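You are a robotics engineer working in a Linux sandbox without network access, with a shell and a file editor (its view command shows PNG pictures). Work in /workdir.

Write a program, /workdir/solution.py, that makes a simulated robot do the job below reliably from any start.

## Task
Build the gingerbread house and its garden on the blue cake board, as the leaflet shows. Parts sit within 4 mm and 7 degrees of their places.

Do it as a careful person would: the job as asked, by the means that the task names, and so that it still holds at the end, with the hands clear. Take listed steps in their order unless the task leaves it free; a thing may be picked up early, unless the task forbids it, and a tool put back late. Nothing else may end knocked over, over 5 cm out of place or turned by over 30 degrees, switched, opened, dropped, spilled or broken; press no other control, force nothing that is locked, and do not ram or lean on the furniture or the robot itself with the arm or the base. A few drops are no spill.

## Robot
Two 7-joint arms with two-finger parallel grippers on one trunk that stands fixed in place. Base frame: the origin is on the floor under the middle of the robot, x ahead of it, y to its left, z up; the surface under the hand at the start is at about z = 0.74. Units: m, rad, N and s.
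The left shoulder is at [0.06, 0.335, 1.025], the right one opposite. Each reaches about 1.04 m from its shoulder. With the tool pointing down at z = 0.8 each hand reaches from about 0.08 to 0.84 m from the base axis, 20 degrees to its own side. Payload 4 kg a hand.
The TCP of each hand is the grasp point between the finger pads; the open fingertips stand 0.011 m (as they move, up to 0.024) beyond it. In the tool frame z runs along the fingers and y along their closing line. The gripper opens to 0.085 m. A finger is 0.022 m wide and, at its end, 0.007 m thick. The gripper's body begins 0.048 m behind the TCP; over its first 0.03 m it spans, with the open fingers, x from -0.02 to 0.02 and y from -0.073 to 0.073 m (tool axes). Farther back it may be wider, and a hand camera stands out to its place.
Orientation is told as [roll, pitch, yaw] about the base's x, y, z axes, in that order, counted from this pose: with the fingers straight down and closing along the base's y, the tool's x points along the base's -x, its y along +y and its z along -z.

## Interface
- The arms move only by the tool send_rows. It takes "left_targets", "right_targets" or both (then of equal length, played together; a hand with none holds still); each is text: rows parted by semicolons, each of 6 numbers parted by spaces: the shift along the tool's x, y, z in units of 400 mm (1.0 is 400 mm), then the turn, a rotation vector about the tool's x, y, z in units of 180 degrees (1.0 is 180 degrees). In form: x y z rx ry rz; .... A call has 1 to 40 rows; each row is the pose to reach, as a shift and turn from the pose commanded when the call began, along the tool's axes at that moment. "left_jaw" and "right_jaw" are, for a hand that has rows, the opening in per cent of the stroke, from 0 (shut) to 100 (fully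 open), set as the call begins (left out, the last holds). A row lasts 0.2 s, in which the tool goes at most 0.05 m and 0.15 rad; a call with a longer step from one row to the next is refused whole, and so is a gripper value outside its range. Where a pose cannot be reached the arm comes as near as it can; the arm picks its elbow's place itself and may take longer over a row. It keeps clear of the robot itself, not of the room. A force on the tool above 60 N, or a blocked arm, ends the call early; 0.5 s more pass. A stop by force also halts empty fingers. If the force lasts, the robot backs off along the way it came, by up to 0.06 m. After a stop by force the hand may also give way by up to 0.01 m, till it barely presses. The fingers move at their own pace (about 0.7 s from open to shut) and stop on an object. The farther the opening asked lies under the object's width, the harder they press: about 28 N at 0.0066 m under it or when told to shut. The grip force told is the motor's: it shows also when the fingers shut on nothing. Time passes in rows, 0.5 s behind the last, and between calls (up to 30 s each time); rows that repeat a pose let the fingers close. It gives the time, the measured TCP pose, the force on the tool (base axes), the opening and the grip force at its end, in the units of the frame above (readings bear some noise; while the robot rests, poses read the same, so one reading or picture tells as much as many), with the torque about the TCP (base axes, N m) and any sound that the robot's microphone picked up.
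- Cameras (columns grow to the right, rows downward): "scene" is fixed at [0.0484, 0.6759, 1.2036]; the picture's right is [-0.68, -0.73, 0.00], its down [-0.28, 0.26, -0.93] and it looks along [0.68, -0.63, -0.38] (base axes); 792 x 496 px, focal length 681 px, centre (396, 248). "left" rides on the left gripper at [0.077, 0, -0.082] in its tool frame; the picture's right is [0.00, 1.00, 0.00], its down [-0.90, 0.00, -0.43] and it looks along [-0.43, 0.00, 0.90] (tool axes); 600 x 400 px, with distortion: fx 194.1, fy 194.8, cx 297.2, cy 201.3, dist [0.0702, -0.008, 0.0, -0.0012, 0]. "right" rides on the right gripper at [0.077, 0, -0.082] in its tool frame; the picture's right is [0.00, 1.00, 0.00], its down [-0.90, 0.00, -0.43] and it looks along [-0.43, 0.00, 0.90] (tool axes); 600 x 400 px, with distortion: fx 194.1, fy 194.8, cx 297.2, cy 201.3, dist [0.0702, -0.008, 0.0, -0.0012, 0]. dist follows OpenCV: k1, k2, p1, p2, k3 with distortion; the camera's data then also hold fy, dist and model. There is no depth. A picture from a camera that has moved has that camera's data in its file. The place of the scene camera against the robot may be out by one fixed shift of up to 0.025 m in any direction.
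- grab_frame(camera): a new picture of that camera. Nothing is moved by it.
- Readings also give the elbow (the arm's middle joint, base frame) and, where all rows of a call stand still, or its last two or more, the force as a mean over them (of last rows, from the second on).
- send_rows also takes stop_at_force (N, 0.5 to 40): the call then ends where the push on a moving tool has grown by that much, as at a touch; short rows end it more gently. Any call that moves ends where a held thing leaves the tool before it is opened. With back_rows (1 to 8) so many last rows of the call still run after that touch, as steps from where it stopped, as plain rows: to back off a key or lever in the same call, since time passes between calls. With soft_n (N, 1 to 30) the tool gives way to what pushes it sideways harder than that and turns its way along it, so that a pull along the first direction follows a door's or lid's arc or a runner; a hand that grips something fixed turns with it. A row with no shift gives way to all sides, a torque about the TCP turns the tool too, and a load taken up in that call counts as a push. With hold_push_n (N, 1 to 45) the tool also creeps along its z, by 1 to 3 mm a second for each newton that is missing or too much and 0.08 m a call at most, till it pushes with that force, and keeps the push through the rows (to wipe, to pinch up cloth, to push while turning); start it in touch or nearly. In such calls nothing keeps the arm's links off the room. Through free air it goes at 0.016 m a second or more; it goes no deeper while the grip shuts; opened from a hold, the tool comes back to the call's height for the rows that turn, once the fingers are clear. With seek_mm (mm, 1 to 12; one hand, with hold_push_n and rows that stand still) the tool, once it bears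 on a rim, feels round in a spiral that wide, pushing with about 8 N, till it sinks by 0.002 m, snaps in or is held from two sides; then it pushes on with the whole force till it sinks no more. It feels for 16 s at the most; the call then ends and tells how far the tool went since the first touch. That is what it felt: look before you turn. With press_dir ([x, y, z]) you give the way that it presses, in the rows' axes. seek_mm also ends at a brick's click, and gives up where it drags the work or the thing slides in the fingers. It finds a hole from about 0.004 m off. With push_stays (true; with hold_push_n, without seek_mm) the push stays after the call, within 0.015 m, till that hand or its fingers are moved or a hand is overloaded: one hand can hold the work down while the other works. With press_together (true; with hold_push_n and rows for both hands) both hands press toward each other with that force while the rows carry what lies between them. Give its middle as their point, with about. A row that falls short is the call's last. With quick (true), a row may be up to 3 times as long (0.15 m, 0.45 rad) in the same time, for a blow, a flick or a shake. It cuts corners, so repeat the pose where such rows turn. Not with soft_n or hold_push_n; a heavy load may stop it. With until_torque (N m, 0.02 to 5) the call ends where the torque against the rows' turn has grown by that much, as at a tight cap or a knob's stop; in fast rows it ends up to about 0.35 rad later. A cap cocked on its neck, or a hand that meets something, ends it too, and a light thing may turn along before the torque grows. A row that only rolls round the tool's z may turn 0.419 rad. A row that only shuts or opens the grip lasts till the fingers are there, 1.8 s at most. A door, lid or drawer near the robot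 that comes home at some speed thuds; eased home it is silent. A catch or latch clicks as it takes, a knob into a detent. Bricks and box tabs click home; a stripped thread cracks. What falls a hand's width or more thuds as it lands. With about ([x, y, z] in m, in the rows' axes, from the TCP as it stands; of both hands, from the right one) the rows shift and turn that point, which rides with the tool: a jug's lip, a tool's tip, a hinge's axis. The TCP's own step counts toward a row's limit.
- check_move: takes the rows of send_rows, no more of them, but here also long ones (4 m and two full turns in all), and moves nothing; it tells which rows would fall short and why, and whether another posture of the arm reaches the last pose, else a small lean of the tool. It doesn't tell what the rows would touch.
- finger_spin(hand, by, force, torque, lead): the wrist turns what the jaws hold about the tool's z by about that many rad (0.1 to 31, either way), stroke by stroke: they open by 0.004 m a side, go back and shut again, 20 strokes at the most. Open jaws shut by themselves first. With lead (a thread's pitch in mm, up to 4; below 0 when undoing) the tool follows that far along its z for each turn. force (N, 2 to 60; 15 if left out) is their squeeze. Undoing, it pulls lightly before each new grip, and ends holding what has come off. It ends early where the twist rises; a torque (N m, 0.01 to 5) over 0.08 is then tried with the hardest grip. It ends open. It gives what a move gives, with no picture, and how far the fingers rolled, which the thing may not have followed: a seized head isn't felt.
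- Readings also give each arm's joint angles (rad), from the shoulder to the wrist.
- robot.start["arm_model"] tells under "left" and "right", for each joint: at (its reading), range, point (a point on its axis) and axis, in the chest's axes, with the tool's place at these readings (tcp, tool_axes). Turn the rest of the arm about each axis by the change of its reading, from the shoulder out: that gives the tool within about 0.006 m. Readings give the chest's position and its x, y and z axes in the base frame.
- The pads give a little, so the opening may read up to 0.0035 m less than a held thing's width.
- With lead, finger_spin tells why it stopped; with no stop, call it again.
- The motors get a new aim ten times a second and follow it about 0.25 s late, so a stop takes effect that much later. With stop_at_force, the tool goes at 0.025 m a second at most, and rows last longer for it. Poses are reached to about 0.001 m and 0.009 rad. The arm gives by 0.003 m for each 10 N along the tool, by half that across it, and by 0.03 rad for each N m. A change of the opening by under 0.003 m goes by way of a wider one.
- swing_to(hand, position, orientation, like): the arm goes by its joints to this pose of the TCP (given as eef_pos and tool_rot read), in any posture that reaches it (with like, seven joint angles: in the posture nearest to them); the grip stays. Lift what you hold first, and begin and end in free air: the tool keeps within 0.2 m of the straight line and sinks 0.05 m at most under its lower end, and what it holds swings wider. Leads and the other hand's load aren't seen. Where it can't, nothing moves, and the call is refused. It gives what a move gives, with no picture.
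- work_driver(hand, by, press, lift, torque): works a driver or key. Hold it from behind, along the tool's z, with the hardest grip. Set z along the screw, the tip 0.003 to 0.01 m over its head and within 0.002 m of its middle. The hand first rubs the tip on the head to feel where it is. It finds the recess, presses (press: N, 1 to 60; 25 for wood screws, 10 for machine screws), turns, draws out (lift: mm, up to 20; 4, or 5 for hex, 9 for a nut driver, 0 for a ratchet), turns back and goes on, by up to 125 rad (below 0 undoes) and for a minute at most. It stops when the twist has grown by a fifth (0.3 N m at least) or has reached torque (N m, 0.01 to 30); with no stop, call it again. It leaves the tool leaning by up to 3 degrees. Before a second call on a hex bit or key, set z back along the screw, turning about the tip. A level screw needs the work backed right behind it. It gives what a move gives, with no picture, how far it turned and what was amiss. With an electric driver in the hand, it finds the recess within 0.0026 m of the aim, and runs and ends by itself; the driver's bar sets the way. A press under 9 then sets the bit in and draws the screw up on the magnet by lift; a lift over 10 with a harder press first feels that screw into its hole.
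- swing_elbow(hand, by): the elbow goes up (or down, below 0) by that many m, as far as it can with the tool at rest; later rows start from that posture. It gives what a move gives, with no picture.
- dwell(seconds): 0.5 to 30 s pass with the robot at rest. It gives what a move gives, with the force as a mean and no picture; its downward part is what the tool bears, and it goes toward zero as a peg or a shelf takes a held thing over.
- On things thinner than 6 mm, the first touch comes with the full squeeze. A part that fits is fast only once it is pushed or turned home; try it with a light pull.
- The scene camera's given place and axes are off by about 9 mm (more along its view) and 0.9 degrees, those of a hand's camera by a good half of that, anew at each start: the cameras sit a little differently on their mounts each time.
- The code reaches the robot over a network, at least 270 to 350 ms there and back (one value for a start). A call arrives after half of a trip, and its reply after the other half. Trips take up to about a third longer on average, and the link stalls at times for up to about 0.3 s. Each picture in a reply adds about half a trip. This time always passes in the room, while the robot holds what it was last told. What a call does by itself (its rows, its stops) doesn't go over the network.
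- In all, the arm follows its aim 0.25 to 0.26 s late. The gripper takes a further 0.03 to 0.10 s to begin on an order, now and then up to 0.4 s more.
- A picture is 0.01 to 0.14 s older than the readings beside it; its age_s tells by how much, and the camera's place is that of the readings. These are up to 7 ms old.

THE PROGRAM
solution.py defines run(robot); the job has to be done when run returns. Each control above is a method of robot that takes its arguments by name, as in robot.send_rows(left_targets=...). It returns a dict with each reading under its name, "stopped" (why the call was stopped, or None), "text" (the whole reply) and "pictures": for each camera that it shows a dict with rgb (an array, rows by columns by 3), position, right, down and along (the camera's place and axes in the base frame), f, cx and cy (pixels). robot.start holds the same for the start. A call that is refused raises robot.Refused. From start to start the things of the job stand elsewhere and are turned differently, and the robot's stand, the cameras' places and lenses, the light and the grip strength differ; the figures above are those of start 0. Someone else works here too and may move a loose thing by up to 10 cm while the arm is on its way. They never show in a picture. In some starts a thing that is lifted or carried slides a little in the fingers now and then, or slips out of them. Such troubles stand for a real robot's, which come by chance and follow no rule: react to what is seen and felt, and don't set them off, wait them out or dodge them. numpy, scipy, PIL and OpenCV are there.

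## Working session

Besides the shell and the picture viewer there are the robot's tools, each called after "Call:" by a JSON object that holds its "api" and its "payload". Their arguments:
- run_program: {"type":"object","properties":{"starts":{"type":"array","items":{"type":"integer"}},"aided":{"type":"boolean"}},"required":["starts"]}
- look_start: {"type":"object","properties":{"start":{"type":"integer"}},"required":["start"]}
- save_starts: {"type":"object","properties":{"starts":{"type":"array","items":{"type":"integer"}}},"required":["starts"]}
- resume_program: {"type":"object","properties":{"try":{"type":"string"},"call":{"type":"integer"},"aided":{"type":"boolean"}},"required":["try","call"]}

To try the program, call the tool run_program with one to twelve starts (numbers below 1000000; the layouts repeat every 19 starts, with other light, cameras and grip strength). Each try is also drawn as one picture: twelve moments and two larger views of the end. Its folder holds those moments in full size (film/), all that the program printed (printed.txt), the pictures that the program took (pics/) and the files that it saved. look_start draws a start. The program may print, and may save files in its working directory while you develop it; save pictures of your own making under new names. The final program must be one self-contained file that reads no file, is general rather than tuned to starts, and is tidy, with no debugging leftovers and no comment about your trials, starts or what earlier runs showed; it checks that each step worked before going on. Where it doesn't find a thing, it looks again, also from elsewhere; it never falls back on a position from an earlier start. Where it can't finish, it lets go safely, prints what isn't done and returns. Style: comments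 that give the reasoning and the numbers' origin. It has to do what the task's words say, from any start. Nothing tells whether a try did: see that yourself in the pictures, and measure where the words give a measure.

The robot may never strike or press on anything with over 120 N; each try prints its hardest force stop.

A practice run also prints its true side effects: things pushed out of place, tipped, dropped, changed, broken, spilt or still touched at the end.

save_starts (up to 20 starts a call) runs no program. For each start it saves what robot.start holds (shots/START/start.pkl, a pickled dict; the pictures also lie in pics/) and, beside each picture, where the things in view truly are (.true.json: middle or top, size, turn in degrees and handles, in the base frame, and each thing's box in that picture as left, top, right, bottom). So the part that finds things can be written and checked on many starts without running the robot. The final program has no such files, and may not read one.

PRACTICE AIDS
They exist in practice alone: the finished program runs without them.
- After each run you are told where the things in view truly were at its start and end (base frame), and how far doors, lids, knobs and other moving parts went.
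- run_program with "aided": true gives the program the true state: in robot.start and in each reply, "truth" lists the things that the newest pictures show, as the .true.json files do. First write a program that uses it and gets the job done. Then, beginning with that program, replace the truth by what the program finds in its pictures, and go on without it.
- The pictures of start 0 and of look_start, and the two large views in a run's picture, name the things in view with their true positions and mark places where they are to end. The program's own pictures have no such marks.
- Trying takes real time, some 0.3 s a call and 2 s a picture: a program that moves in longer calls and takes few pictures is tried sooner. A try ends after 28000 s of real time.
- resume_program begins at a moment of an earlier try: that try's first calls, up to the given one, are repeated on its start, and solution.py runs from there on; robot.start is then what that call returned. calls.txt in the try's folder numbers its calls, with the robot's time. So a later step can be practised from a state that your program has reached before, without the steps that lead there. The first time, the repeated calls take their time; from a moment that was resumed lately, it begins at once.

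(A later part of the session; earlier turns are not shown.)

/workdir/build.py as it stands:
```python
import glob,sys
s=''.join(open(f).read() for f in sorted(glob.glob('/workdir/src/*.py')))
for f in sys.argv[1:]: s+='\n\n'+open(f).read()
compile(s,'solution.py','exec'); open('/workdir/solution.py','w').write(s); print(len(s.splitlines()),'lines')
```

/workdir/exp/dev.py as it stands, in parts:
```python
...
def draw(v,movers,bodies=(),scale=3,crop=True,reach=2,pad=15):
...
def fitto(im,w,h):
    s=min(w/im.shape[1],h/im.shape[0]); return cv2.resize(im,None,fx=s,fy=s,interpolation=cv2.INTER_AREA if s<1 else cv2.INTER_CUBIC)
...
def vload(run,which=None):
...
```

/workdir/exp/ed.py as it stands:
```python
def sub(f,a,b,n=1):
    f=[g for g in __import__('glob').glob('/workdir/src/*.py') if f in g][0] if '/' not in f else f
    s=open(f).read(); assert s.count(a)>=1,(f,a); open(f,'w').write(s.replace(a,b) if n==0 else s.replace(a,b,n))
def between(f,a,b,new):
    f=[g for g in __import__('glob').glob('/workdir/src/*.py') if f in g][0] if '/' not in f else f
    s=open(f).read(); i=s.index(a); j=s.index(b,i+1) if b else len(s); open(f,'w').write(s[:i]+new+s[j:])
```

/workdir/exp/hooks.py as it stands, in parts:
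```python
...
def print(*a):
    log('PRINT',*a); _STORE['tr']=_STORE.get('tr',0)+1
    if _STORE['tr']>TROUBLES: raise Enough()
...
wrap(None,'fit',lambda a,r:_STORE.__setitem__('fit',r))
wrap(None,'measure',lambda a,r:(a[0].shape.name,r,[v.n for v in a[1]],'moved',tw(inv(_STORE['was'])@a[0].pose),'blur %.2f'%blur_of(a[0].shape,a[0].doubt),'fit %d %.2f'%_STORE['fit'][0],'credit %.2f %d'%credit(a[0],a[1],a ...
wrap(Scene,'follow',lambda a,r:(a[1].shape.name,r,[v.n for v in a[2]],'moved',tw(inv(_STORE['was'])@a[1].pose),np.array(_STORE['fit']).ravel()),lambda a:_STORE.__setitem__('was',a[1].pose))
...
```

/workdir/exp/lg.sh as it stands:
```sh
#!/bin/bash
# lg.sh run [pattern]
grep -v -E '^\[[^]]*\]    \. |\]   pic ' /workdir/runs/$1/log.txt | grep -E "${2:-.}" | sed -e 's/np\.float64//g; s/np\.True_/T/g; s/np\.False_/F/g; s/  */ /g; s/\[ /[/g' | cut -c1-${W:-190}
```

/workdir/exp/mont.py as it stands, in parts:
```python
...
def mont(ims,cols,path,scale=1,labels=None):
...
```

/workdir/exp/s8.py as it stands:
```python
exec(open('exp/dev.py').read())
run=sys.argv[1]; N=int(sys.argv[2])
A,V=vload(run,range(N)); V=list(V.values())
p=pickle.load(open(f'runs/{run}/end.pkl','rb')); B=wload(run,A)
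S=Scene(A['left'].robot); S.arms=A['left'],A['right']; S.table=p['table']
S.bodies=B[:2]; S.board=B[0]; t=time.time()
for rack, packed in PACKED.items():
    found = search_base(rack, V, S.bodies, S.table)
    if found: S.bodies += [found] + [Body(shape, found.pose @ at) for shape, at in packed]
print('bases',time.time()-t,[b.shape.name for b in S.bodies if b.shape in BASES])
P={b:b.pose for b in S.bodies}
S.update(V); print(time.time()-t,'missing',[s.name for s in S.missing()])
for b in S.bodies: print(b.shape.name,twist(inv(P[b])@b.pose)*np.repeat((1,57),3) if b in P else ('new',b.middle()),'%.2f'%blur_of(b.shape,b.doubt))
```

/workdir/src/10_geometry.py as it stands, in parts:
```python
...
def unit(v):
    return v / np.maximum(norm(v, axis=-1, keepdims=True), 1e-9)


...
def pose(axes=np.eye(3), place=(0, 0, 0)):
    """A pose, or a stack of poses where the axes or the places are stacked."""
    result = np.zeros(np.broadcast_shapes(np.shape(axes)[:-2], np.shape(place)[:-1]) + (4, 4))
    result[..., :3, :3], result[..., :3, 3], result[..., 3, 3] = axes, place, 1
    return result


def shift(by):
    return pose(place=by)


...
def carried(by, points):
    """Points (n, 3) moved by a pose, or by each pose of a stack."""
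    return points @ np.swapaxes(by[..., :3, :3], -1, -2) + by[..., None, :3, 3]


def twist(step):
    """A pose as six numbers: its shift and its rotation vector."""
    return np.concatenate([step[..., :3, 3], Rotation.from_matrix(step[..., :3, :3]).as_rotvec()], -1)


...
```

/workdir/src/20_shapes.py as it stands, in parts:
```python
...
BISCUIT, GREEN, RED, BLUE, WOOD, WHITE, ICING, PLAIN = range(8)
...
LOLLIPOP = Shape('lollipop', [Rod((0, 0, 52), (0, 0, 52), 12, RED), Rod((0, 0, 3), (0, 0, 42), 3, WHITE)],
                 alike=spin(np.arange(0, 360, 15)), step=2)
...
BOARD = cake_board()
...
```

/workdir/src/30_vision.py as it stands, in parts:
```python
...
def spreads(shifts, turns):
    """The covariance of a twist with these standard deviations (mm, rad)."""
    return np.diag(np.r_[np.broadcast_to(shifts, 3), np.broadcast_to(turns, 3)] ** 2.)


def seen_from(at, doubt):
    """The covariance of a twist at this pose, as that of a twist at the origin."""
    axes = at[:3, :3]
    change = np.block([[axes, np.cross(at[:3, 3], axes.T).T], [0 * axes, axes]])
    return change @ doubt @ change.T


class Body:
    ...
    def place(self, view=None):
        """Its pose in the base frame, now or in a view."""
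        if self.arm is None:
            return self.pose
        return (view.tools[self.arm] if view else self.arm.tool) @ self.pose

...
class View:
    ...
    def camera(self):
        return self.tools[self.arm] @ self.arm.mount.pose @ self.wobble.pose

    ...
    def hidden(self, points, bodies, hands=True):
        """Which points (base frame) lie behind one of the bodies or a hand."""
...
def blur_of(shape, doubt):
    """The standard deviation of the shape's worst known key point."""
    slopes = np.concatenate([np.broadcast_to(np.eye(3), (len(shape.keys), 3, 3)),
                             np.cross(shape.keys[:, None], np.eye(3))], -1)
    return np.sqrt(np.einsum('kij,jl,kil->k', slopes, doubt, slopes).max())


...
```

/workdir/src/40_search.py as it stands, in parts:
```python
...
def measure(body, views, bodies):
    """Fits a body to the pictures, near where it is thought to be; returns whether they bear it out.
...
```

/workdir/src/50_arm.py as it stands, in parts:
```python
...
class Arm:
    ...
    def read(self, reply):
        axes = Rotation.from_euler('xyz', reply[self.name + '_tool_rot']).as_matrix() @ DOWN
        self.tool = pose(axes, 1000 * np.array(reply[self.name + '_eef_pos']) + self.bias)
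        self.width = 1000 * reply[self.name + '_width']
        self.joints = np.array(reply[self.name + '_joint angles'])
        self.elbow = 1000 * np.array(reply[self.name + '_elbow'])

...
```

```bash
cd /workdir && export OMP_NUM_THREADS=1 OPENBLAS_NUM_THREADS=1 && exp/lg.sh 010_start4 'lolli|TAKE|PRINT' | tail -50
```

```text
[1757 r4650 c1022 s3061] measure lollipop True [329, 330] moved [-2.8 -5.6 2.1 -5.3 4.4 -0.2] blur 0.75 fit 134 0.71 credit 0.85 1049 (0.5s)
[1758 r4655 c1023 s3061] measure lollipop True [329, 330, 331] moved [-0. 0. 0.1 0.2 -0. -0.7] blur 0.65 fit 186 0.69 credit 0.85 1047 (1.5s)
[1767 r4680 c1025 s3077] measure lollipop True [329, 330, 331, 332] moved [-0.1 0.6 -1.8 -0.2 0.2 -3.2] blur 0.50 fit 330 0.71 credit 0.91 1318 (1.6s)
[1768 r4685 c1026 s3077] measure lollipop True [329, 330, 331, 332, 333] moved [0. 0. -0.2 -0.1 -0. -2.7] blur 0.44 fit 429 0.72 credit 0.92 1591 (0.6s)
[1778 r4719 c1031 s3096] measure lollipop True [334, 335] moved [-8.1 -2.4 -0. -2.7 7.5 0.8] blur 0.99 fit 140 0.44 credit 0.88 1039 (1.1s)
[1779 r4727 c1031 s3102] PRINT Trouble: the lollipop did not go home.
[1779 r4727 c1031 s3102] PUT right lollipop [80. -35. 0.]
[1796 r4764 c1032 s3126] measure lollipop True [336, 337] moved [7. 1.9 -0.6 1.5 -8.5 -1.6] blur 1.06 fit 151 0.73 credit 2.15 107 (0.6s)
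[1801 r4776 c1033 s3133] measure lollipop True [336, 337, 338] moved [-1. 0.5 0.7 1. 1.7 -0.5] blur 0.70 fit 234 0.77 credit 1.32 342 (0.5s)
[1802 r4780 c1034 s3133] measure lollipop True [336, 337, 338, 339] moved [-0.2 0. 0. 0.1 0.3 -1.1] blur 0.59 fit 324 0.80 credit 1.18 583 (0.5s)
[1803 r4782 c1034 s3133] PRINT Trouble: the left arm cannot follow its route.
[1803 r4782 c1034 s3133] PUT right lollipop [80. -35. 0.]
[1809 r4798 c1037 s3143] measure lollipop True [340, 341] moved [12.4 -11.7 2.5 -12.7 -14.4 -2.4] blur 0.84 fit 200 0.59 credit 1.50 313 (1.5s)
[1818 r4820 c1039 s3157] measure lollipop True [340, 341, 342] moved [-12.3 10.5 2.6 12. 13.6 3. ] blur 0.65 fit 275 0.69 credit 1.22 286 (1.5s)
[1827 r4844 c1042 s3172] measure lollipop True [340, 341, 342, 343] moved [-0.3 0. -0.1 -0. 0.2 -0.5] blur 0.52 fit 374 0.66 credit 0.97 1062 (2.1s)
[1838 r4873 c1045 s3190] measure lollipop True [340, 341, 342, 343, 344] moved [-0.1 0. 0. -0. 0.1 -0.2] blur 0.47 fit 461 0.70 credit 1.03 1262 (2.7s)
[1838 r4877 c1049 s3190] PUT right lollipop [80. -35. 0.]
[1856 r4923 c1051 s3222] measure lollipop True [345, 346] moved [0.6 -0.3 1. 0.5 1.1 -1.2] blur 0.70 fit 167 0.66 credit 0.87 1035 (1.3s)
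[1859 r4933 c1053 s3227] measure lollipop True [345, 346, 347] moved [-0. 0.4 -0.5 0.4 0.2 -2.3] blur 0.56 fit 259 0.58 credit 0.90 1037 (1.5s)
[1860 r4944 c1057 s3227] measure lollipop True [345, 346, 347, 348] moved [0. 0.3 -0.2 0.3 0. -2.9] blur 0.50 fit 348 0.55 credit 0.90 1035 (1.9s)
[1863 r4955 c1060 s3237] measure lollipop True [345, 346, 347, 348, 349] moved [0.1 -0.3 -0. -0.6 -0. -3.9] blur 0.47 fit 431 0.55 credit 0.94 1027 (2.5s)
[1871 r4990 c1065 s3253] measure lollipop True [350, 351] moved [5.6 2.4 -2.7 2.1 -9.5 -1.8] blur 0.93 fit 143 0.53 credit 1.02 886 (1.6s)
[1872 r5000 c1065 s3259] PRINT Trouble: the lollipop did not go home.
[1872 r5000 c1065 s3259] PUT right lollipop [80. -35. 0.]
[1894 r5049 c1067 s3292] measure lollipop True [352, 353] moved [-5.7 -4.5 3.1 -3.8 8.8 0.6] blur 0.87 fit 165 0.66 credit 2.34 65 (1.1s)
[1899 r5060 c1067 s3301] PRINT Trouble: the left arm cannot follow its route.
[1899 r5060 c1067 s3301] PUT right lollipop [80. -35. 0.]
[1907 r5079 c1069 s3311] measure lollipop True [354, 355] moved [7. -4. 0.8 -4.7 -8. -1. ] blur 0.91 fit 174 0.54 credit 1.75 156 (1.5s)
[1908 r5086 c1071 s3311] measure lollipop True [354, 355, 356] moved [0.4 -0.3 -0. -0.4 -0.4 0.4] blur 0.78 fit 261 0.38 credit 1.84 180 (1.7s)
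[1915 r5105 c1074 s3324] measure lollipop True [354, 355, 356, 357] moved [-8. 4.8 0.4 4.6 8.5 2. ] blur 0.64 fit 341 0.46 credit 1.28 264 (1.7s)
[1918 r5115 c1076 s3329] measure lollipop True [354, 355, 356, 357, 358] moved [-2.3 -0. 0.9 0.4 1.3 0.5] blur 0.51 fit 432 0.50 credit 1.09 748 (2.0s)
[1928 r5148 c1080 s3346] measure lollipop True [359, 360] moved [-7.2 -2.4 -0.2 -2.1 8.2 1.4] blur 0.84 fit 144 0.62 credit 1.08 804 (1.0s)
[1929 r5156 c1080 s3351] PRINT Trouble: the lollipop did not go home.
[1929 r5156 c1080 s3351] PUT right lollipop [80. -35. 0.]
[1942 r5185 c1082 s3368] measure lollipop True [361, 362] moved [6.4 1.7 1.1 2.8 -6.9 -1.2] blur 0.90 fit 165 0.61 credit 1.37 300 (1.5s)
[1943 r5191 c1084 s3368] measure lollipop True [361, 362, 363] moved [-0.1 0.1 -0.1 0.2 0.1 0.3] blur 0.72 fit 256 0.42 credit 1.34 320 (1.7s)
[1946 r5202 c1087 s3376] measure lollipop True [361, 362, 363, 364] moved [0.1 0.1 -0.1 0.1 0. 0.3] blur 0.60 fit 310 0.60 credit 1.28 393 (2.5s)
[1947 r5211 c1090 s3376] measure lollipop True [361, 362, 363, 364, 365] moved [-0. 0.1 0.1 0.2 0.1 0.2] blur 0.54 fit 384 0.60 credit 1.25 450 (2.8s)
[1957 r5247 c1095 s3398] measure lollipop True [366, 367] moved [3.8 4. 0.1 4.3 -3.9 -0.4] blur 0.87 fit 155 0.51 credit 1.05 727 (1.5s)
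[1958 r5257 c1095 s3404] PRINT Trouble: the lollipop did not go home.
[1958 r5257 c1095 s3404] PUT right lollipop [80. -35. 0.]
[1970 r5285 c1096 s3421] measure lollipop True [368, 369] moved [-3.7 -6. -1. -6.9 2.8 0.2] blur 0.76 fit 176 0.77 credit 3.35 67 (0.6s)
[1985 r5320 c1098 s3444] measure lollipop True [368, 369, 370] moved [0.1 -0.3 0.2 -0.1 -0. -0.3] blur 0.54 fit 270 0.69 credit 1.21 607 (1.5s)
[1986 r5327 c1101 s3444] measure lollipop True [368, 369, 370, 371] moved [-0.1 -0.1 0. 0. 0.1 -0.5] blur 0.47 fit 357 0.65 credit 1.08 1160 (2.3s)
[1997 r5357 c1104 s3465] measure lollipop True [368, 369, 370, 371, 372] moved [-0.4 0.1 0.1 0.6 0.3 0.8] blur 0.43 fit 444 0.63 credit 1.03 1818 (2.6s)
[2007 r5395 c1109 s3484] measure lollipop True [373, 374] moved [0.1 -0.5 0.8 -0.2 0.8 0.8] blur 2.89 fit 129 0.73 credit 1.05 966 (0.7s)
[2007 r5395 c1109 s3484] RELEASE lollipop 0.23 [-0.5 -0.7 0.3 -0.2 0.9 0.6]
[2011 r5409 c1110 s3490] measure lollipop True [375, 376] moved [-4. -1.9 -0.4 -2.6 3.7 0.2] blur 0.92 fit 200 0.80 credit 0.93 1134 (0.6s)
[2011 r5412 c1113 s3490] PRINT Trouble: the left hand finds no place to look from.
[2019 r5425 c1113 s3506] END; open ['lollipop', 'lollipop', 'fence', 'gate', 'fence'] memory MB 918
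```

```bash
cd /workdir && export OMP_NUM_THREADS=1 OPENBLAS_NUM_THREADS=1 && sed -i 's/B=wload(run,A)$/B=bodies_of(pickle.load(open(f"runs\/{run}\/v{N:03d}.pkl","rb"))["bodies"],A)/; s/S.table=p\[.table.\]/S.table=B[0].pose[2,3]-12.5/' exp/s8.py && sed -i 's/^S=Scene/for h in A: A[h].mount.pose=pickle.load(open(f"runs\/{run}\/v{N:03d}.pkl","rb"))["mounts"][h]\nS=Scene/' exp/s8.py && (python exp/s8.py 010_start1 22 > tmp/a.txt 2>&1 &) ; cat > exp/s9.py <<'E'
exec(open('exp/dev.py').read())
ims=[]
for pair in ((312,313),(319,320),(334,335),(350,351),(359,360),(366,367),(373,374),(375,376),(340,341),(354,355)):
    A,V=vload('010_start4',pair); V=list(V.values()); B=V[-1].bodies
    for v in V: v.bodies=B
    b=[x for x in B if x.shape is LOLLIPOP and x.arm]
    b=b[0] if b else min([x for x in B if x.shape is LOLLIPOP],key=lambda x:norm(x.pose[:3,3]-carried(B[0].pose,np.array([[80,-35,0.]]))[0]))
    b.doubt=spreads(.5,.005)+seen_from(shift(b.shape.middle), spreads(1.5, .04)); was=b.pose
    r=measure(b,V,B)
    at=b.place(V[-1]); 
    e=[inv(B[0].pose@shift((80*s,-35,0)))@at for s in(-1,1)]; e=min(e,key=lambda m:norm(m[:3,3]))
    print(pair,r,'held' if b.arm else '','foot',e[:3,3],'ball',(e@[0,0,52,1])[:3],'blur %.2f'%blur_of(b.shape,b.doubt),'moved',twist(inv(was)@b.pose)*np.repeat((1,57),3))
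    ims+=[fitto(draw(v,[b],B,4,pad=20),300,300) for v in V]
cv2.imwrite('tmp/o.png',mont(ims,6)[...,::-1])
E
cat exp/mont.py; python exp/s9.py
```

```text
import sys,pickle,numpy as np,cv2
def mont(ims,cols,path,scale=1,labels=None):
    ims=[cv2.resize(np.ascontiguousarray(i),None,fx=scale,fy=scale,interpolation=cv2.INTER_CUBIC if scale>=1 else cv2.INTER_AREA) for i in ims]
    h=max(i.shape[0] for i in ims); w=max(i.shape[1] for i in ims); rows=-(-len(ims)//cols)
    o=np.zeros((rows*h,cols*w,3),np.uint8)
    for k,i in enumerate(ims):
        i=i.copy()
        if labels: cv2.putText(i,str(labels[k]),(4,14),0,0.5,(255,0,255),1)
        o[k//cols*h:k//cols*h+i.shape[0],k%cols*w:k%cols*w+i.shape[1]]=i
    cv2.imwrite(path,o[...,::-1])
(312, 313) True held foot [-4.41  0.04  0.16] ball [ 0.25 -0.29 51.95] blur 0.92 moved [ 0.67 -4.54  0.09 -5.18 -1.07 -0.16]
(319, 320) True held foot [ 0.8  -0.04 -0.17] ball [ 1.05  1.2  51.81] blur 1.96 moved [ 0.7   0.51 -0.04 -0.27 -1.41 -0.33]
(334, 335) True held foot [-5.74 -0.99  0.56] ball [ 0.5   0.3  52.17] blur 0.91 moved [ 5.26  0.74 -0.05  1.02 -6.92 -0.01]
(350, 351) True held foot [-4.79 -2.61 -1.41] ball [ 1.87 -1.18 50.14] blur 0.96 moved [ 4.11  3.37 -1.69  3.54 -6.86 -0.03]
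(359, 360) True held foot [-0.78 -0.56 -0.66] ball [ 0.88 -0.64 51.31] blur 1.22 moved [-1.45 -0.18 -0.56  0.49  1.87  0.01]
(366, 367) True held foot [ 0.25  5.2  -0.73] ball [-0.63  0.53 51.05] blur 0.95 moved [ 2.19  4.65 -0.62  4.65 -2.05 -0.24]
(373, 374) True held foot [-0.35  0.05  0.41] ball [ 0.68 -0.06 52.41] blur 1.88 moved [-0.06 -0.15  0.78  0.09  1.01  0.33]
(375, 376) True  foot [-1.24 -1.46 -0.13] ball [-0.3  -0.34 51.86] blur 2.05 moved [-0.75 -0.72 -0.41 -1.04  0.12  0.25]
(340, 341) True held foot [ 0.95 -0.2  41.11] ball [ 0.34 -0.06 93.11] blur 0.92 moved [ 0.45 -0.58 -0.02 -0.67 -0.56  0.25]
(354, 355) True held foot [ 0.05 -1.53 41.5 ] ball [-0.55 -1.18 93.5 ] blur 0.93 moved [ 0.43 -0.15 -0.03 -0.82 -0.79  0.05]Traceback (most recent call last):
  File "/workdir/exp/s9.py", line 14, in <module>
    cv2.imwrite('tmp/o.png',mont(ims,6)[...,::-1])
                            ~~~~^^^^^^^
TypeError: mont() missing 1 required positional argument: 'path'
```

```bash
cd /workdir && export OMP_NUM_THREADS=1 OPENBLAS_NUM_THREADS=1 && sed -i "s#^cv2.imwrite.*#mont(ims[:12],4,'tmp/o.png')#" exp/s9.py && python exp/s9.py >/dev/null; cat tmp/a.txt
```

```text
(no output)
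```

View /workdir/tmp/o.png

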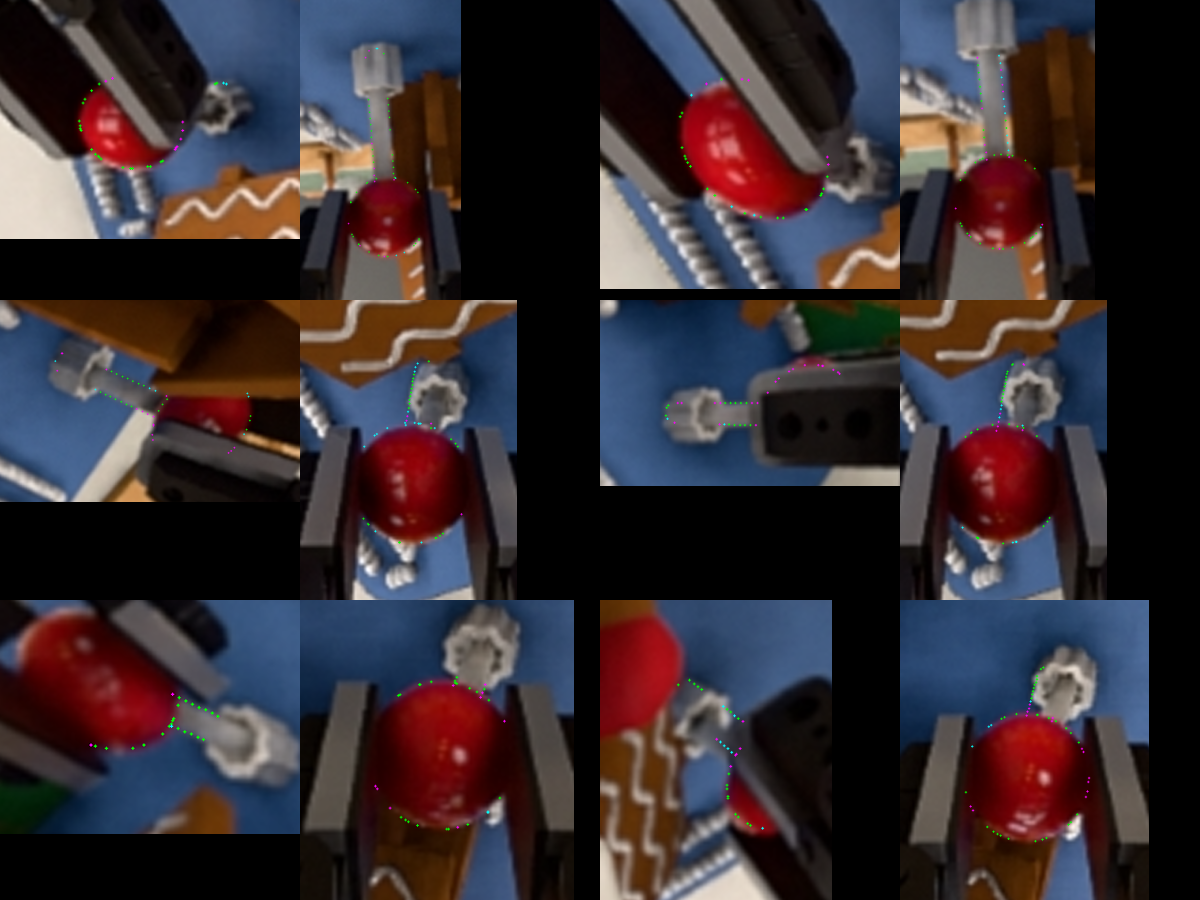

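```bash
cd /workdir && export OMP_NUM_THREADS=1 OPENBLAS_NUM_THREADS=1 && python - <<'E'
exec(open('exp/ed.py').read())
between('30_v',"        # Nor a stick against the beads","        keep = keep[~lost]",'''        # Nor a stick with beads or a ring near it: lines of sight are followed down to 2 mm above the board.
        for board, by in itertools.product([b for b in bodies if b.shape is BOARD and b is not body], (-2, 1.5, 4)):
            white = ~lost & (look[keep] == WHITE)
            near = carried(at, points[keep[white]] + by * outward[keep[white]])
            sights = unit(near - self.camera[:3, 3])
            lengths = (near[:, 2] - board.pose[2, 3] - 2) / np.maximum(-sights[:, 2], .1)
            lost[white] = self.hidden(near + lengths[:, None] * sights, [board], hands=False)
''')
E
python exp/s9.py; cat tmp/a.txt
```

```text
(312, 313) True held foot [ 0.53 -0.72 -0.06] ball [ 0.13 -0.26 51.93] blur 1.88 moved [ 0.12  0.44 -0.14  0.42 -0.45 -0.18]
(319, 320) True held foot [ 0.78 -0.04 -0.16] ball [ 1.03  1.21 51.82] blur 1.97 moved [ 0.71  0.5  -0.03 -0.25 -1.42 -0.31]
(334, 335) True held foot [2.16 1.81 0.35] ball [ 0.78 -0.01 52.3 ] blur 1.11 moved [-2.63 -2.07 -0.25 -2.4   1.46  0.15]
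(350, 351) True held foot [ 0.34  0.04 -0.12] ball [ 0.55  0.07 51.88] blur 1.22 moved [-0.18 -0.5  -0.42  0.25 -0.39  0.01]
(359, 360) True held foot [ 0.58  0.05 -0.68] ball [ 0.88 -0.62 51.32] blur 2.05 moved [ 0.02  0.07 -0.58  0.73  0.27 -0.07]
(366, 367) True held foot [-0.82 -1.15 -0.32] ball [-0.62  0.07 51.66] blur 1.69 moved [-0.51 -1.2  -0.2  -1.29  0.78  0.05]
(373, 374) True held foot [0.39 0.23 0.45] ball [ 0.69 -0.09 52.46] blur 1.94 moved [0.68 0.03 0.82 0.33 0.21 0.18]
(375, 376) True  foot [-0.86 -0.87 -0.13] ball [-0.3  -0.36 51.87] blur 2.07 moved [-0.36 -0.12 -0.4  -0.37 -0.3   0.26]
(340, 341) True held foot [ 0.96 -0.2  41.14] ball [ 0.38 -0.07 93.14] blur 0.92 moved [ 0.46 -0.58  0.01 -0.64 -0.53  0.27]
(354, 355) True held foot [ 0.28 -1.74 41.69] ball [-0.57 -0.95 93.68] blur 1.06 moved [ 0.6  -0.42  0.17 -1.36 -0.93  0.17]
bases 24.16597557067871 ['cake board', 'rack', 'tray']
79.37579226493835 missing []
cake board [ 0.01  0.02 -0.02  0.01 -0.    0.  ] 0.35
leaflet [ 0.  0.  0.  0.  0. -0.] 30.41
rack [-0.01 -0.02 -0.06  0.03 -0.01 -0.  ] 0.63
wall [-0.97 -0.52  0.02 -0.85  0.07 -0.01] 1.16
wall [-0.56  0.24 -0.15  0.24 -0.17  0.03] 1.06
door gable [-0.98  0.11  0.36 -0.42  0.18 -0.09] 0.86
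window gable [-1.06 -0.31  0.01 -0.46  0.29  0.18] 0.90
forked tree half [-0.75  0.39 -0.12  0.51 -0.03 -1.87] 1.45
forked tree half [-0.55  0.03  0.17 -0.1  -0.02  0.64] 1.22
pointed tree half [-0.23 -0.41  1.11 -0.48 -0.32  0.61] 1.04
pointed tree half [-0.3  -0.08  1.02 -0.38 -0.21  0.15] 1.08
tray [-0.01 -0.01  0.06 -0.    0.01  0.01] 0.64
gate [-0.06 -0.84 -0.59 -0.6  -0.29  0.26] 1.34
fence [ 0.01 -0.31 -0.6  -0.37  0.62 -0.05] 1.03
fence [ 0.49  0.17 -1.5   1.04 -0.55 -0.07] 1.35
roof panel ('new', array([ 636.91, -160.93,  770.42])) 0.56
lollipop ('new', array([ 560.39, -314.49,  758.1 ])) 0.98
roof panel ('new', array([ 731.68, -252.33,  763.6 ])) 0.63
lollipop ('new', array([ 588.64, -258.49,  761.36])) 0.77
chimney ('new', array([ 566.94, -400.24,  753.15])) 1.04
```

```bash
cd /workdir && python build.py exp/hooks.py
```

```text
2047 lines
```

Call:
{"api": "run_program", "payload": {"starts": [0,1,3,4,5], "aided": true}}

```text
start 0: the program ran to its end; ended at 1940 s after 1171 calls; force stops 0; side effects: none; picture: runs/011_start0/film.png
truly, at the start (base frame, m): blue cake board middle [0.683, 0.052, 0.752], turned -84.0 degrees; gingerbread door gable middle [0.728, 0.308, 0.797], turned -93.0 degrees; gingerbread window gable middle [0.792, 0.305, 0.797], turned -93.0 degrees; gingerbread wall middle [0.598, 0.313, 0.776], turned -93.0 degrees; forked tree half middle [0.604, 0.448, 0.78], turned -93.0 degrees; pointed tree half middle [0.734, 0.443, 0.795], turned -93.0 degrees; gingerbread fence middle [0.623, -0.264, 0.766], turned -89.0 degrees; gingerbread roof panel middle [0.779, -0.235, 0.77], turned 77.0 degrees; lollipop middle [0.527, -0.306, 0.752], turned -101.0 degrees; gingerbread wall middle [0.663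, 0.311, 0.776], turned -93.0 degrees; forked tree half middle [0.669, 0.445, 0.78], turned -93.0 degrees; pointed tree half middle [0.798, 0.44, 0.795], turned -93.0 degrees; gingerbread fence middle [0.625, -0.388, 0.766], turned -89.0 degrees; gingerbread roof panel middle [0.711, -0.384, 0.769], turned 19.0 degrees; lollipop middle [0.493, -0.393, 0.748], turned 145.0 degrees; gingerbread gate middle [0.552, -0.239, 0.77], turned -89.0 degrees
truly, at the end (base frame, m): blue cake board middle [0.683, 0.052, 0.752], turned -84.0 degrees; gingerbread door gable middle [0.665, 0.05, 0.801], turned -84.0 degrees; gingerbread window gable middle [0.749, 0.059, 0.801], turned 96.0 degrees; gingerbread wall middle [0.71, 0.018, 0.78], turned 6.0 degrees; forked tree half middle [0.723, -0.053, 0.784], turned 95.0 degrees; pointed tree half middle [0.723, -0.053, 0.799], turned -175.0 degrees; gingerbread fence middle [0.612, -0.045, 0.77], turned -84.0 degrees; gingerbread roof panel middle [0.697, 0.09, 0.831], turned 96.0 degrees; lollipop middle [0.656, -0.031, 0.784], turned 117.0 degrees; gingerbread wall middle [0.703, 0.09, 0.78], turned 6.0 degrees; forked tree half middle [0.701, 0.163, 0.784], turned 96.0 degrees; pointed tree half middle [0.701, 0.163, 0.799], turned -175.0 degrees; gingerbread fence middle [0.594, 0.134, 0.77], turned 96.0 degrees; gingerbread roof panel middle [0.712, 0.019, 0.831], turned -84.0 degrees; lollipop middle [0.64, 0.128, 0.784], turned 38.0 degrees; gingerbread gate middle [0.603, 0.045, 0.774], turned 96.0 degrees

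start 1: the program ran to its end; ended at 2007 s after 1272 calls; force stops 0; side effects: none; picture: runs/011_start1/film.png
truly, at the start (base frame, m): blue cake board middle [0.595, 0.117, 0.752], turned 79.0 degrees; gingerbread door gable middle [0.596, 0.387, 0.797], turned -91.0 degrees; gingerbread window gable middle [0.661, 0.386, 0.797], turned -91.0 degrees; gingerbread wall middle [0.466, 0.389, 0.776], turned -91.0 degrees; forked tree half middle [0.467, 0.524, 0.78], turned -91.0 degrees; pointed tree half middle [0.597, 0.522, 0.795], turned -91.0 degrees; gingerbread fence middle [0.508, -0.179, 0.766], turned -81.0 degrees; gingerbread roof panel middle [0.637, -0.161, 0.77], turned -81.0 degrees; lollipop middle [0.56, -0.315, 0.756], turned 45.0 degrees; gingerbread wall middle [0.531, 0.388, 0.776], turned -91.0 degrees; forked tree half middle [0.532, 0.523, 0.78], turned -91.0 degrees; pointed tree half middle [0.662, 0.521, 0.795], turned -91.0 degrees; gingerbread fence middle [0.527, -0.302, 0.766], turned -81.0 degrees; gingerbread roof panel middle [0.732, -0.253, 0.763], turned 106.0 degrees; lollipop middle [0.588, -0.259, 0.76], turned -119.0 degrees; gingerbread gate middle [0.435, -0.164, 0.77], turned -81.0 degrees
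truly, at the end (base frame, m): blue cake board middle [0.595, 0.117, 0.752], turned 79.0 degrees; gingerbread door gable middle [0.611, 0.114, 0.801], turned -101.0 degrees; gingerbread window gable middle [0.528, 0.129, 0.801], turned 79.0 degrees; gingerbread wall middle [0.577, 0.158, 0.78], turned -11.0 degrees; forked tree half middle [0.545, 0.017, 0.784], turned -100.0 degrees; pointed tree half middle [0.584, 0.23, 0.799], turned 170.0 degrees; gingerbread fence middle [0.508, -0.179, 0.766], turned -81.0 degrees; gingerbread roof panel middle [0.577, 0.157, 0.831], turned 79.0 degrees; lollipop middle [0.577, 0.026, 0.76], turned 113.0 degrees; gingerbread wall middle [0.563, 0.086, 0.78], turned 169.0 degrees; forked tree half middle [0.585, 0.229, 0.784], turned 79.0 degrees; pointed tree half middle [0.545, 0.017, 0.799], turned 169.0 degrees; gingerbread fence middle [0.527, -0.302, 0.766], turned -81.0 degrees; gingerbread roof panel middle [0.565, 0.086, 0.831], turned -101.0 degrees; lollipop middle [0.644, 0.19, 0.784], turned -28.0 degrees; gingerbread gate middle [0.435, -0.164, 0.77], turned -81.0 degrees

start 3: the program ran to its end; ended at 2025 s after 1272 calls; force stops 0; side effects: none; picture: runs/011_start3/film.png
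truly, at the start (base frame, m): blue cake board middle [0.521, 0.02, 0.752], turned 175.0 degrees; gingerbread door gable middle [0.587, 0.317, 0.797], turned -73.0 degrees; gingerbread window gable middle [0.649, 0.336, 0.797], turned -73.0 degrees; gingerbread wall middle [0.463, 0.28, 0.776], turned -73.0 degrees; forked tree half middle [0.423, 0.409, 0.78], turned -73.0 degrees; pointed tree half middle [0.548, 0.447, 0.795], turned -73.0 degrees; gingerbread fence middle [0.473, -0.271, 0.766], turned -82.0 degrees; gingerbread roof panel middle [0.613, -0.163, 0.763], turned -103.0 degrees; lollipop middle [0.372, -0.319, 0.752], turned -86.0 degrees; gingerbread wall middle [0.525, 0.299, 0.776], turned -73.0 degrees; forked tree half middle [0.486, 0.428, 0.78], turned -73.0 degrees; pointed tree half middle [0.61, 0.465, 0.795], turned -73.0 degrees; gingerbread fence middle [0.489, -0.393, 0.766], turned -82.0 degrees; gingerbread roof panel middle [0.64, -0.469, 0.764], turned -164.0 degrees; lollipop middle [0.518, -0.351, 0.756], turned 15.0 degrees; gingerbread gate middle [0.4, -0.254, 0.77], turned -82.0 degrees
truly, at the end (base frame, m): blue cake board middle [0.521, 0.02, 0.752], turned 175.0 degrees; gingerbread door gable middle [0.522, 0.036, 0.801], turned 175.0 degrees; gingerbread window gable middle [0.515, -0.047, 0.801], turned 175.0 degrees; gingerbread wall middle [0.555, -0.009, 0.78], turned -95.0 degrees; forked tree half middle [0.626, -0.019, 0.784], turned -5.0 degrees; pointed tree half middle [0.625, -0.019, 0.799], turned -95.0 degrees; gingerbread fence middle [0.438, 0.108, 0.77], turned 175.0 degrees; gingerbread roof panel middle [0.555, -0.008, 0.831], turned 175.0 degrees; lollipop middle [0.444, 0.062, 0.784], turned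 -19.0 degrees; gingerbread wall middle [0.483, -0.002, 0.78], turned -95.0 degrees; forked tree half middle [0.41, -0.001, 0.784], turned 175.0 degrees; pointed tree half middle [0.41, -0.002, 0.799], turned 85.0 degrees; gingerbread fence middle [0.619, 0.092, 0.77], turned -5.0 degrees; gingerbread roof panel middle [0.483, -0.002, 0.831], turned -5.0 degrees; lollipop middle [0.604, 0.048, 0.784], turned 66.0 degrees; gingerbread gate middle [0.528, 0.099, 0.774], turned -5.0 degrees

start 4: the program ran to its end; ended at 1224 s after 772 calls; force stops 0; side effects: gh tree1 is still touched; picture: runs/011_start4/film.png
truly, at the start (base frame, m): blue cake board middle [0.549, -0.011, 0.752], turned -77.0 degrees; gingerbread door gable middle [0.543, 0.272, 0.797], turned -103.0 degrees; gingerbread window gable middle [0.606, 0.257, 0.797], turned -103.0 degrees; gingerbread wall middle [0.416, 0.302, 0.776], turned -103.0 degrees; forked tree half middle [0.447, 0.434, 0.78], turned -103.0 degrees; pointed tree half middle [0.574, 0.404, 0.795], turned -103.0 degrees; gingerbread fence middle [0.48, -0.283, 0.766], turned -90.0 degrees; gingerbread roof panel middle [0.584, -0.263, 0.769], turned -179.0 degrees; lollipop middle [0.379, -0.137, 0.748], turned -117.0 degrees; gingerbread wall middle [0.48, 0.287, 0.776], turned -103.0 degrees; forked tree half middle [0.511, 0.419, 0.78], turned -103.0 degrees; pointed tree half middle [0.637, 0.389, 0.795], turned -103.0 degrees; gingerbread fence middle [0.48, -0.407, 0.766], turned -90.0 degrees; gingerbread roof panel middle [0.675, -0.454, 0.763], turned 171.0 degrees; lollipop middle [0.511, -0.547, 0.748], turned 133.0 degrees; gingerbread gate middle [0.41, -0.257, 0.77], turned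 -90.0 degrees
truly, at the end (base frame, m): blue cake board middle [0.549, -0.011, 0.752], turned -77.0 degrees; gingerbread door gable middle [0.531, -0.013, 0.801], turned -78.0 degrees; gingerbread window gable middle [0.614, 0.005, 0.801], turned 102.0 degrees; forked tree half middle [0.602, -0.11, 0.784], turned -77.0 degrees; pointed tree half middle [0.575, 0.404, 0.795], turned -103.0 degrees; gingerbread fence middle [0.48, -0.283, 0.766], turned -90.0 degrees; gingerbread roof panel middle [0.582, -0.039, 0.831], turned 102.0 degrees; lollipop middle [0.379, -0.137, 0.748], turned -117.0 degrees; gingerbread wall middle [0.565, 0.03, 0.78], turned -168.0 degrees; forked tree half middle [0.555, 0.101, 0.784], turned -77.0 degrees; pointed tree half middle [0.599, -0.11, 0.89], turned -168.0 degrees; gingerbread fence middle [0.48, -0.407, 0.766], turned -90.0 degrees; gingerbread roof panel middle [0.566, 0.031, 0.831], turned -78.0 degrees; lollipop middle [0.511, -0.547, 0.748], turned 133.0 degrees; gingerbread gate middle [0.41, -0.257, 0.77], turned -90.0 degrees; gingerbread chimney middle [0.573, -0.004, 0.867], turned 102.0 degrees

start 5: the program ran to its end; ended at 2029 s after 1262 calls; force stops 0; side effects: none; picture: runs/011_start5/film.png
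truly, at the start (base frame, m): blue cake board middle [0.638, 0.067, 0.752], turned -92.0 degrees; gingerbread door gable middle [0.612, 0.374, 0.797], turned -70.0 degrees; gingerbread window gable middle [0.673, 0.397, 0.797], turned -70.0 degrees; gingerbread wall middle [0.49, 0.33, 0.776], turned -70.0 degrees; forked tree half middle [0.443, 0.456, 0.78], turned -70.0 degrees; pointed tree half middle [0.565, 0.501, 0.795], turned -70.0 degrees; gingerbread fence middle [0.541, -0.173, 0.766], turned -92.0 degrees; gingerbread roof panel middle [0.75, -0.253, 0.762], turned 16.0 degrees; lollipop middle [0.566, -0.448, 0.748], turned 66.0 degrees; gingerbread wall middle [0.551, 0.352, 0.776], turned -70.0 degrees; forked tree half middle [0.504, 0.479, 0.78], turned -70.0 degrees; pointed tree half middle [0.626, 0.523, 0.795], turned -70.0 degrees; gingerbread fence middle [0.536, -0.297, 0.766], turned -92.0 degrees; gingerbread roof panel middle [0.621, -0.321, 0.769], turned 178.0 degrees; lollipop middle [0.423, -0.046, 0.748], turned -101.0 degrees; gingerbread gate middle [0.472, -0.145, 0.77], turned -92.0 degrees
truly, at the end (base frame, m): blue cake board middle [0.638, 0.067, 0.752], turned -92.0 degrees; gingerbread door gable middle [0.62, 0.068, 0.801], turned -92.0 degrees; gingerbread window gable middle [0.705, 0.066, 0.801], turned -92.0 degrees; gingerbread wall middle [0.664, 0.103, 0.78], turned -2.0 degrees; forked tree half middle [0.671, 0.175, 0.784], turned 88.0 degrees; pointed tree half middle [0.672, 0.175, 0.799], turned 178.0 degrees; gingerbread fence middle [0.562, 0.161, 0.77], turned -92.0 degrees; gingerbread roof panel middle [0.662, 0.031, 0.831], turned -92.0 degrees; lollipop middle [0.601, -0.012, 0.784], turned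 162.0 degrees; gingerbread wall middle [0.662, 0.031, 0.78], turned 178.0 degrees; forked tree half middle [0.665, -0.042, 0.784], turned 88.0 degrees; pointed tree half middle [0.666, -0.041, 0.799], turned 178.0 degrees; gingerbread fence middle [0.556, -0.02, 0.77], turned 89.0 degrees; gingerbread roof panel middle [0.664, 0.103, 0.831], turned -92.0 degrees; lollipop middle [0.606, 0.149, 0.784], turned 171.0 degrees; gingerbread gate middle [0.559, 0.071, 0.774], turned 89.0 degrees
```

```bash
cd /workdir; for s in 0 1 3 4 5; do echo "== $s"; W=260 exp/lg.sh 011_start$s 'PRINT|CHECK|SEATS|END|Error|Enough|HANDOVER|RECOUNT'; done
```

```text
== 0
[373 r1063 c157 s610] PRINT Trouble: the roof panel is not where the hand was to take it.
[373 r1063 c157 s610] RECOUNT [785. -236. 771.]
[455 r1279 c174 s748] PRINT Trouble: the roof panel did not go home.
[737 r2030 c238 s1206] PRINT Trouble: the pointed tree half did not go home.
[834 r2292 c279 s1381] PRINT Trouble: the lollipop did not go home.
[886 r2405 c293 s1464] PRINT Trouble: the hand met something on its way to the lollipop.
[886 r2405 c293 s1464] RECOUNT [492. -394. 749.]
[1150 r3039 c366 s1894] RECOUNT [682. 52. 752.]
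[1171 r3096 c378 s1940] SEATS [('wall', 0.42), ('wall', 0.49), ('door g', 0.16), ('window', 0.3), ('forked', 0.28), ('forked', 0.19), ('pointe', 0.41), ('pointe', 0.25), ('gate', 0.17), ('fence', 0.18), ('fence', 0.27), ('roof p', 0.34), ('lollip', 0.34), ('ro
[1171 r3096 c378 s1940] END; open [] memory MB 362
== 1
[594 r1615 c210 s930] PRINT Trouble: the forked tree half has slipped in the left hand.
[595 r1616 c210 s931] RECOUNT [547. 353. 820.]
[705 r1913 c232 s1099] TAKE right forked tree half w7.0 at [-12. 0. 54.] z [0. -0. -1.] y [-0. -1. 0.] lean 42 wider () HANDOVER [664. -92. 817.]
[967 r2542 c296 s1522] PRINT Trouble: the lollipop did not go home.
[1012 r2637 c305 s1587] PRINT Trouble: the lollipop does not sit.
[1012 r2637 c305 s1587] RECOUNT [643. 193. 784.]
[1095 r2836 c335 s1717] PRINT Trouble: the lollipop does not sit.
[1095 r2836 c335 s1717] RECOUNT [643. 193. 784.]
[1248 r3217 c387 s1968] PRINT Trouble: the lollipop is no longer where it was.
[1248 r3217 c387 s1968] RECOUNT [616. 33. 785.]
TypeError: can't multiply sequence by non-int of type 'numpy.bool'
[1272 r3271 c398 s2006] SEATS [('wall', 0.18), ('wall', 0.16), ('door g', 0.38), ('window', 0.43), ('forked', 0.22), ('pointe', 0.44), ('pointe', 0.36), ('roof p', 0.25), ('roof p', 0.5), ('lollip', 0.53), ('chimne', 0.57), ('forked', 0.18)]
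[1272 r3271 c398 s2006] END; open ['fence', 'gate', 'fence'] memory MB 390
== 3
[919 r2448 c299 s1457] PRINT Trouble: the lollipop does not sit.
[919 r2448 c299 s1457] RECOUNT [442. 65. 785.]
[1241 r3228 c394 s1960] RECOUNT [521. 21. 753.]
[1272 r3310 c412 s2025] SEATS [('wall', 0.21), ('wall', 0.33), ('door g', 0.29), ('window', 0.91), ('forked', 0.26), ('forked', 0.47), ('pointe', 0.37), ('pointe', 0.55), ('gate', 0.37), ('fence', 0.21), ('fence', 0.64), ('roof p', 0.17), ('lollip', 0.68), ('r
[1272 r3310 c412 s2025] END; open [] memory MB 394
== 4
[769 r2017 c244 s1206] CHECK right hand would fall short: row 3, 4, 5, 6, 7, 8, 9, 10 (row 3: joint 6, 7 at its end (1 is at the shoulder); short by 0.004 m and 0.035 rad; another posture of the arm reaches the last pose)
[769 r2017 c244 s1206] PRINT Trouble: the right arm cannot follow its route.
TypeError: float() argument must be a string or a real number, not 'list'
[772 r2044 c244 s1224] SEATS [('wall', 0.19), ('wall', 0.32), ('door g', 0.28), ('window', 0.45), ('forked', 0.2), ('forked', 0.3), ('roof p', 0.59), ('roof p', 0.12), ('chimne', 0.32)]
[772 r2044 c244 s1224] END; open ['pointed tree half', 'pointed tree half', 'lollipop', 'lollipop', 'fence', 'gate', 'fence'] memory MB 358
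== 5
[879 r2397 c282 s1405] PRINT Trouble: the lollipop does not sit.
[879 r2397 c282 s1405] RECOUNT [601. -15. 785.]
[971 r2578 c303 s1548] PRINT Trouble: the lollipop does not sit.
[971 r2578 c303 s1548] RECOUNT [602. -13. 785.]
[1231 r3246 c387 s1966] RECOUNT [638. 68. 753.]
[1262 r3317 c400 s2029] SEATS [('wall', 0.13), ('wall', 0.3), ('door g', 0.22), ('window', 0.25), ('forked', 0.15), ('forked', 0.28), ('pointe', 0.13), ('pointe', 0.3), ('gate', 0.28), ('fence', 0.77), ('fence', 0.43), ('roof p', 0.34), ('lollip', 0.21), ('roo
[1262 r3317 c400 s2029] END; open [] memory MB 428
```

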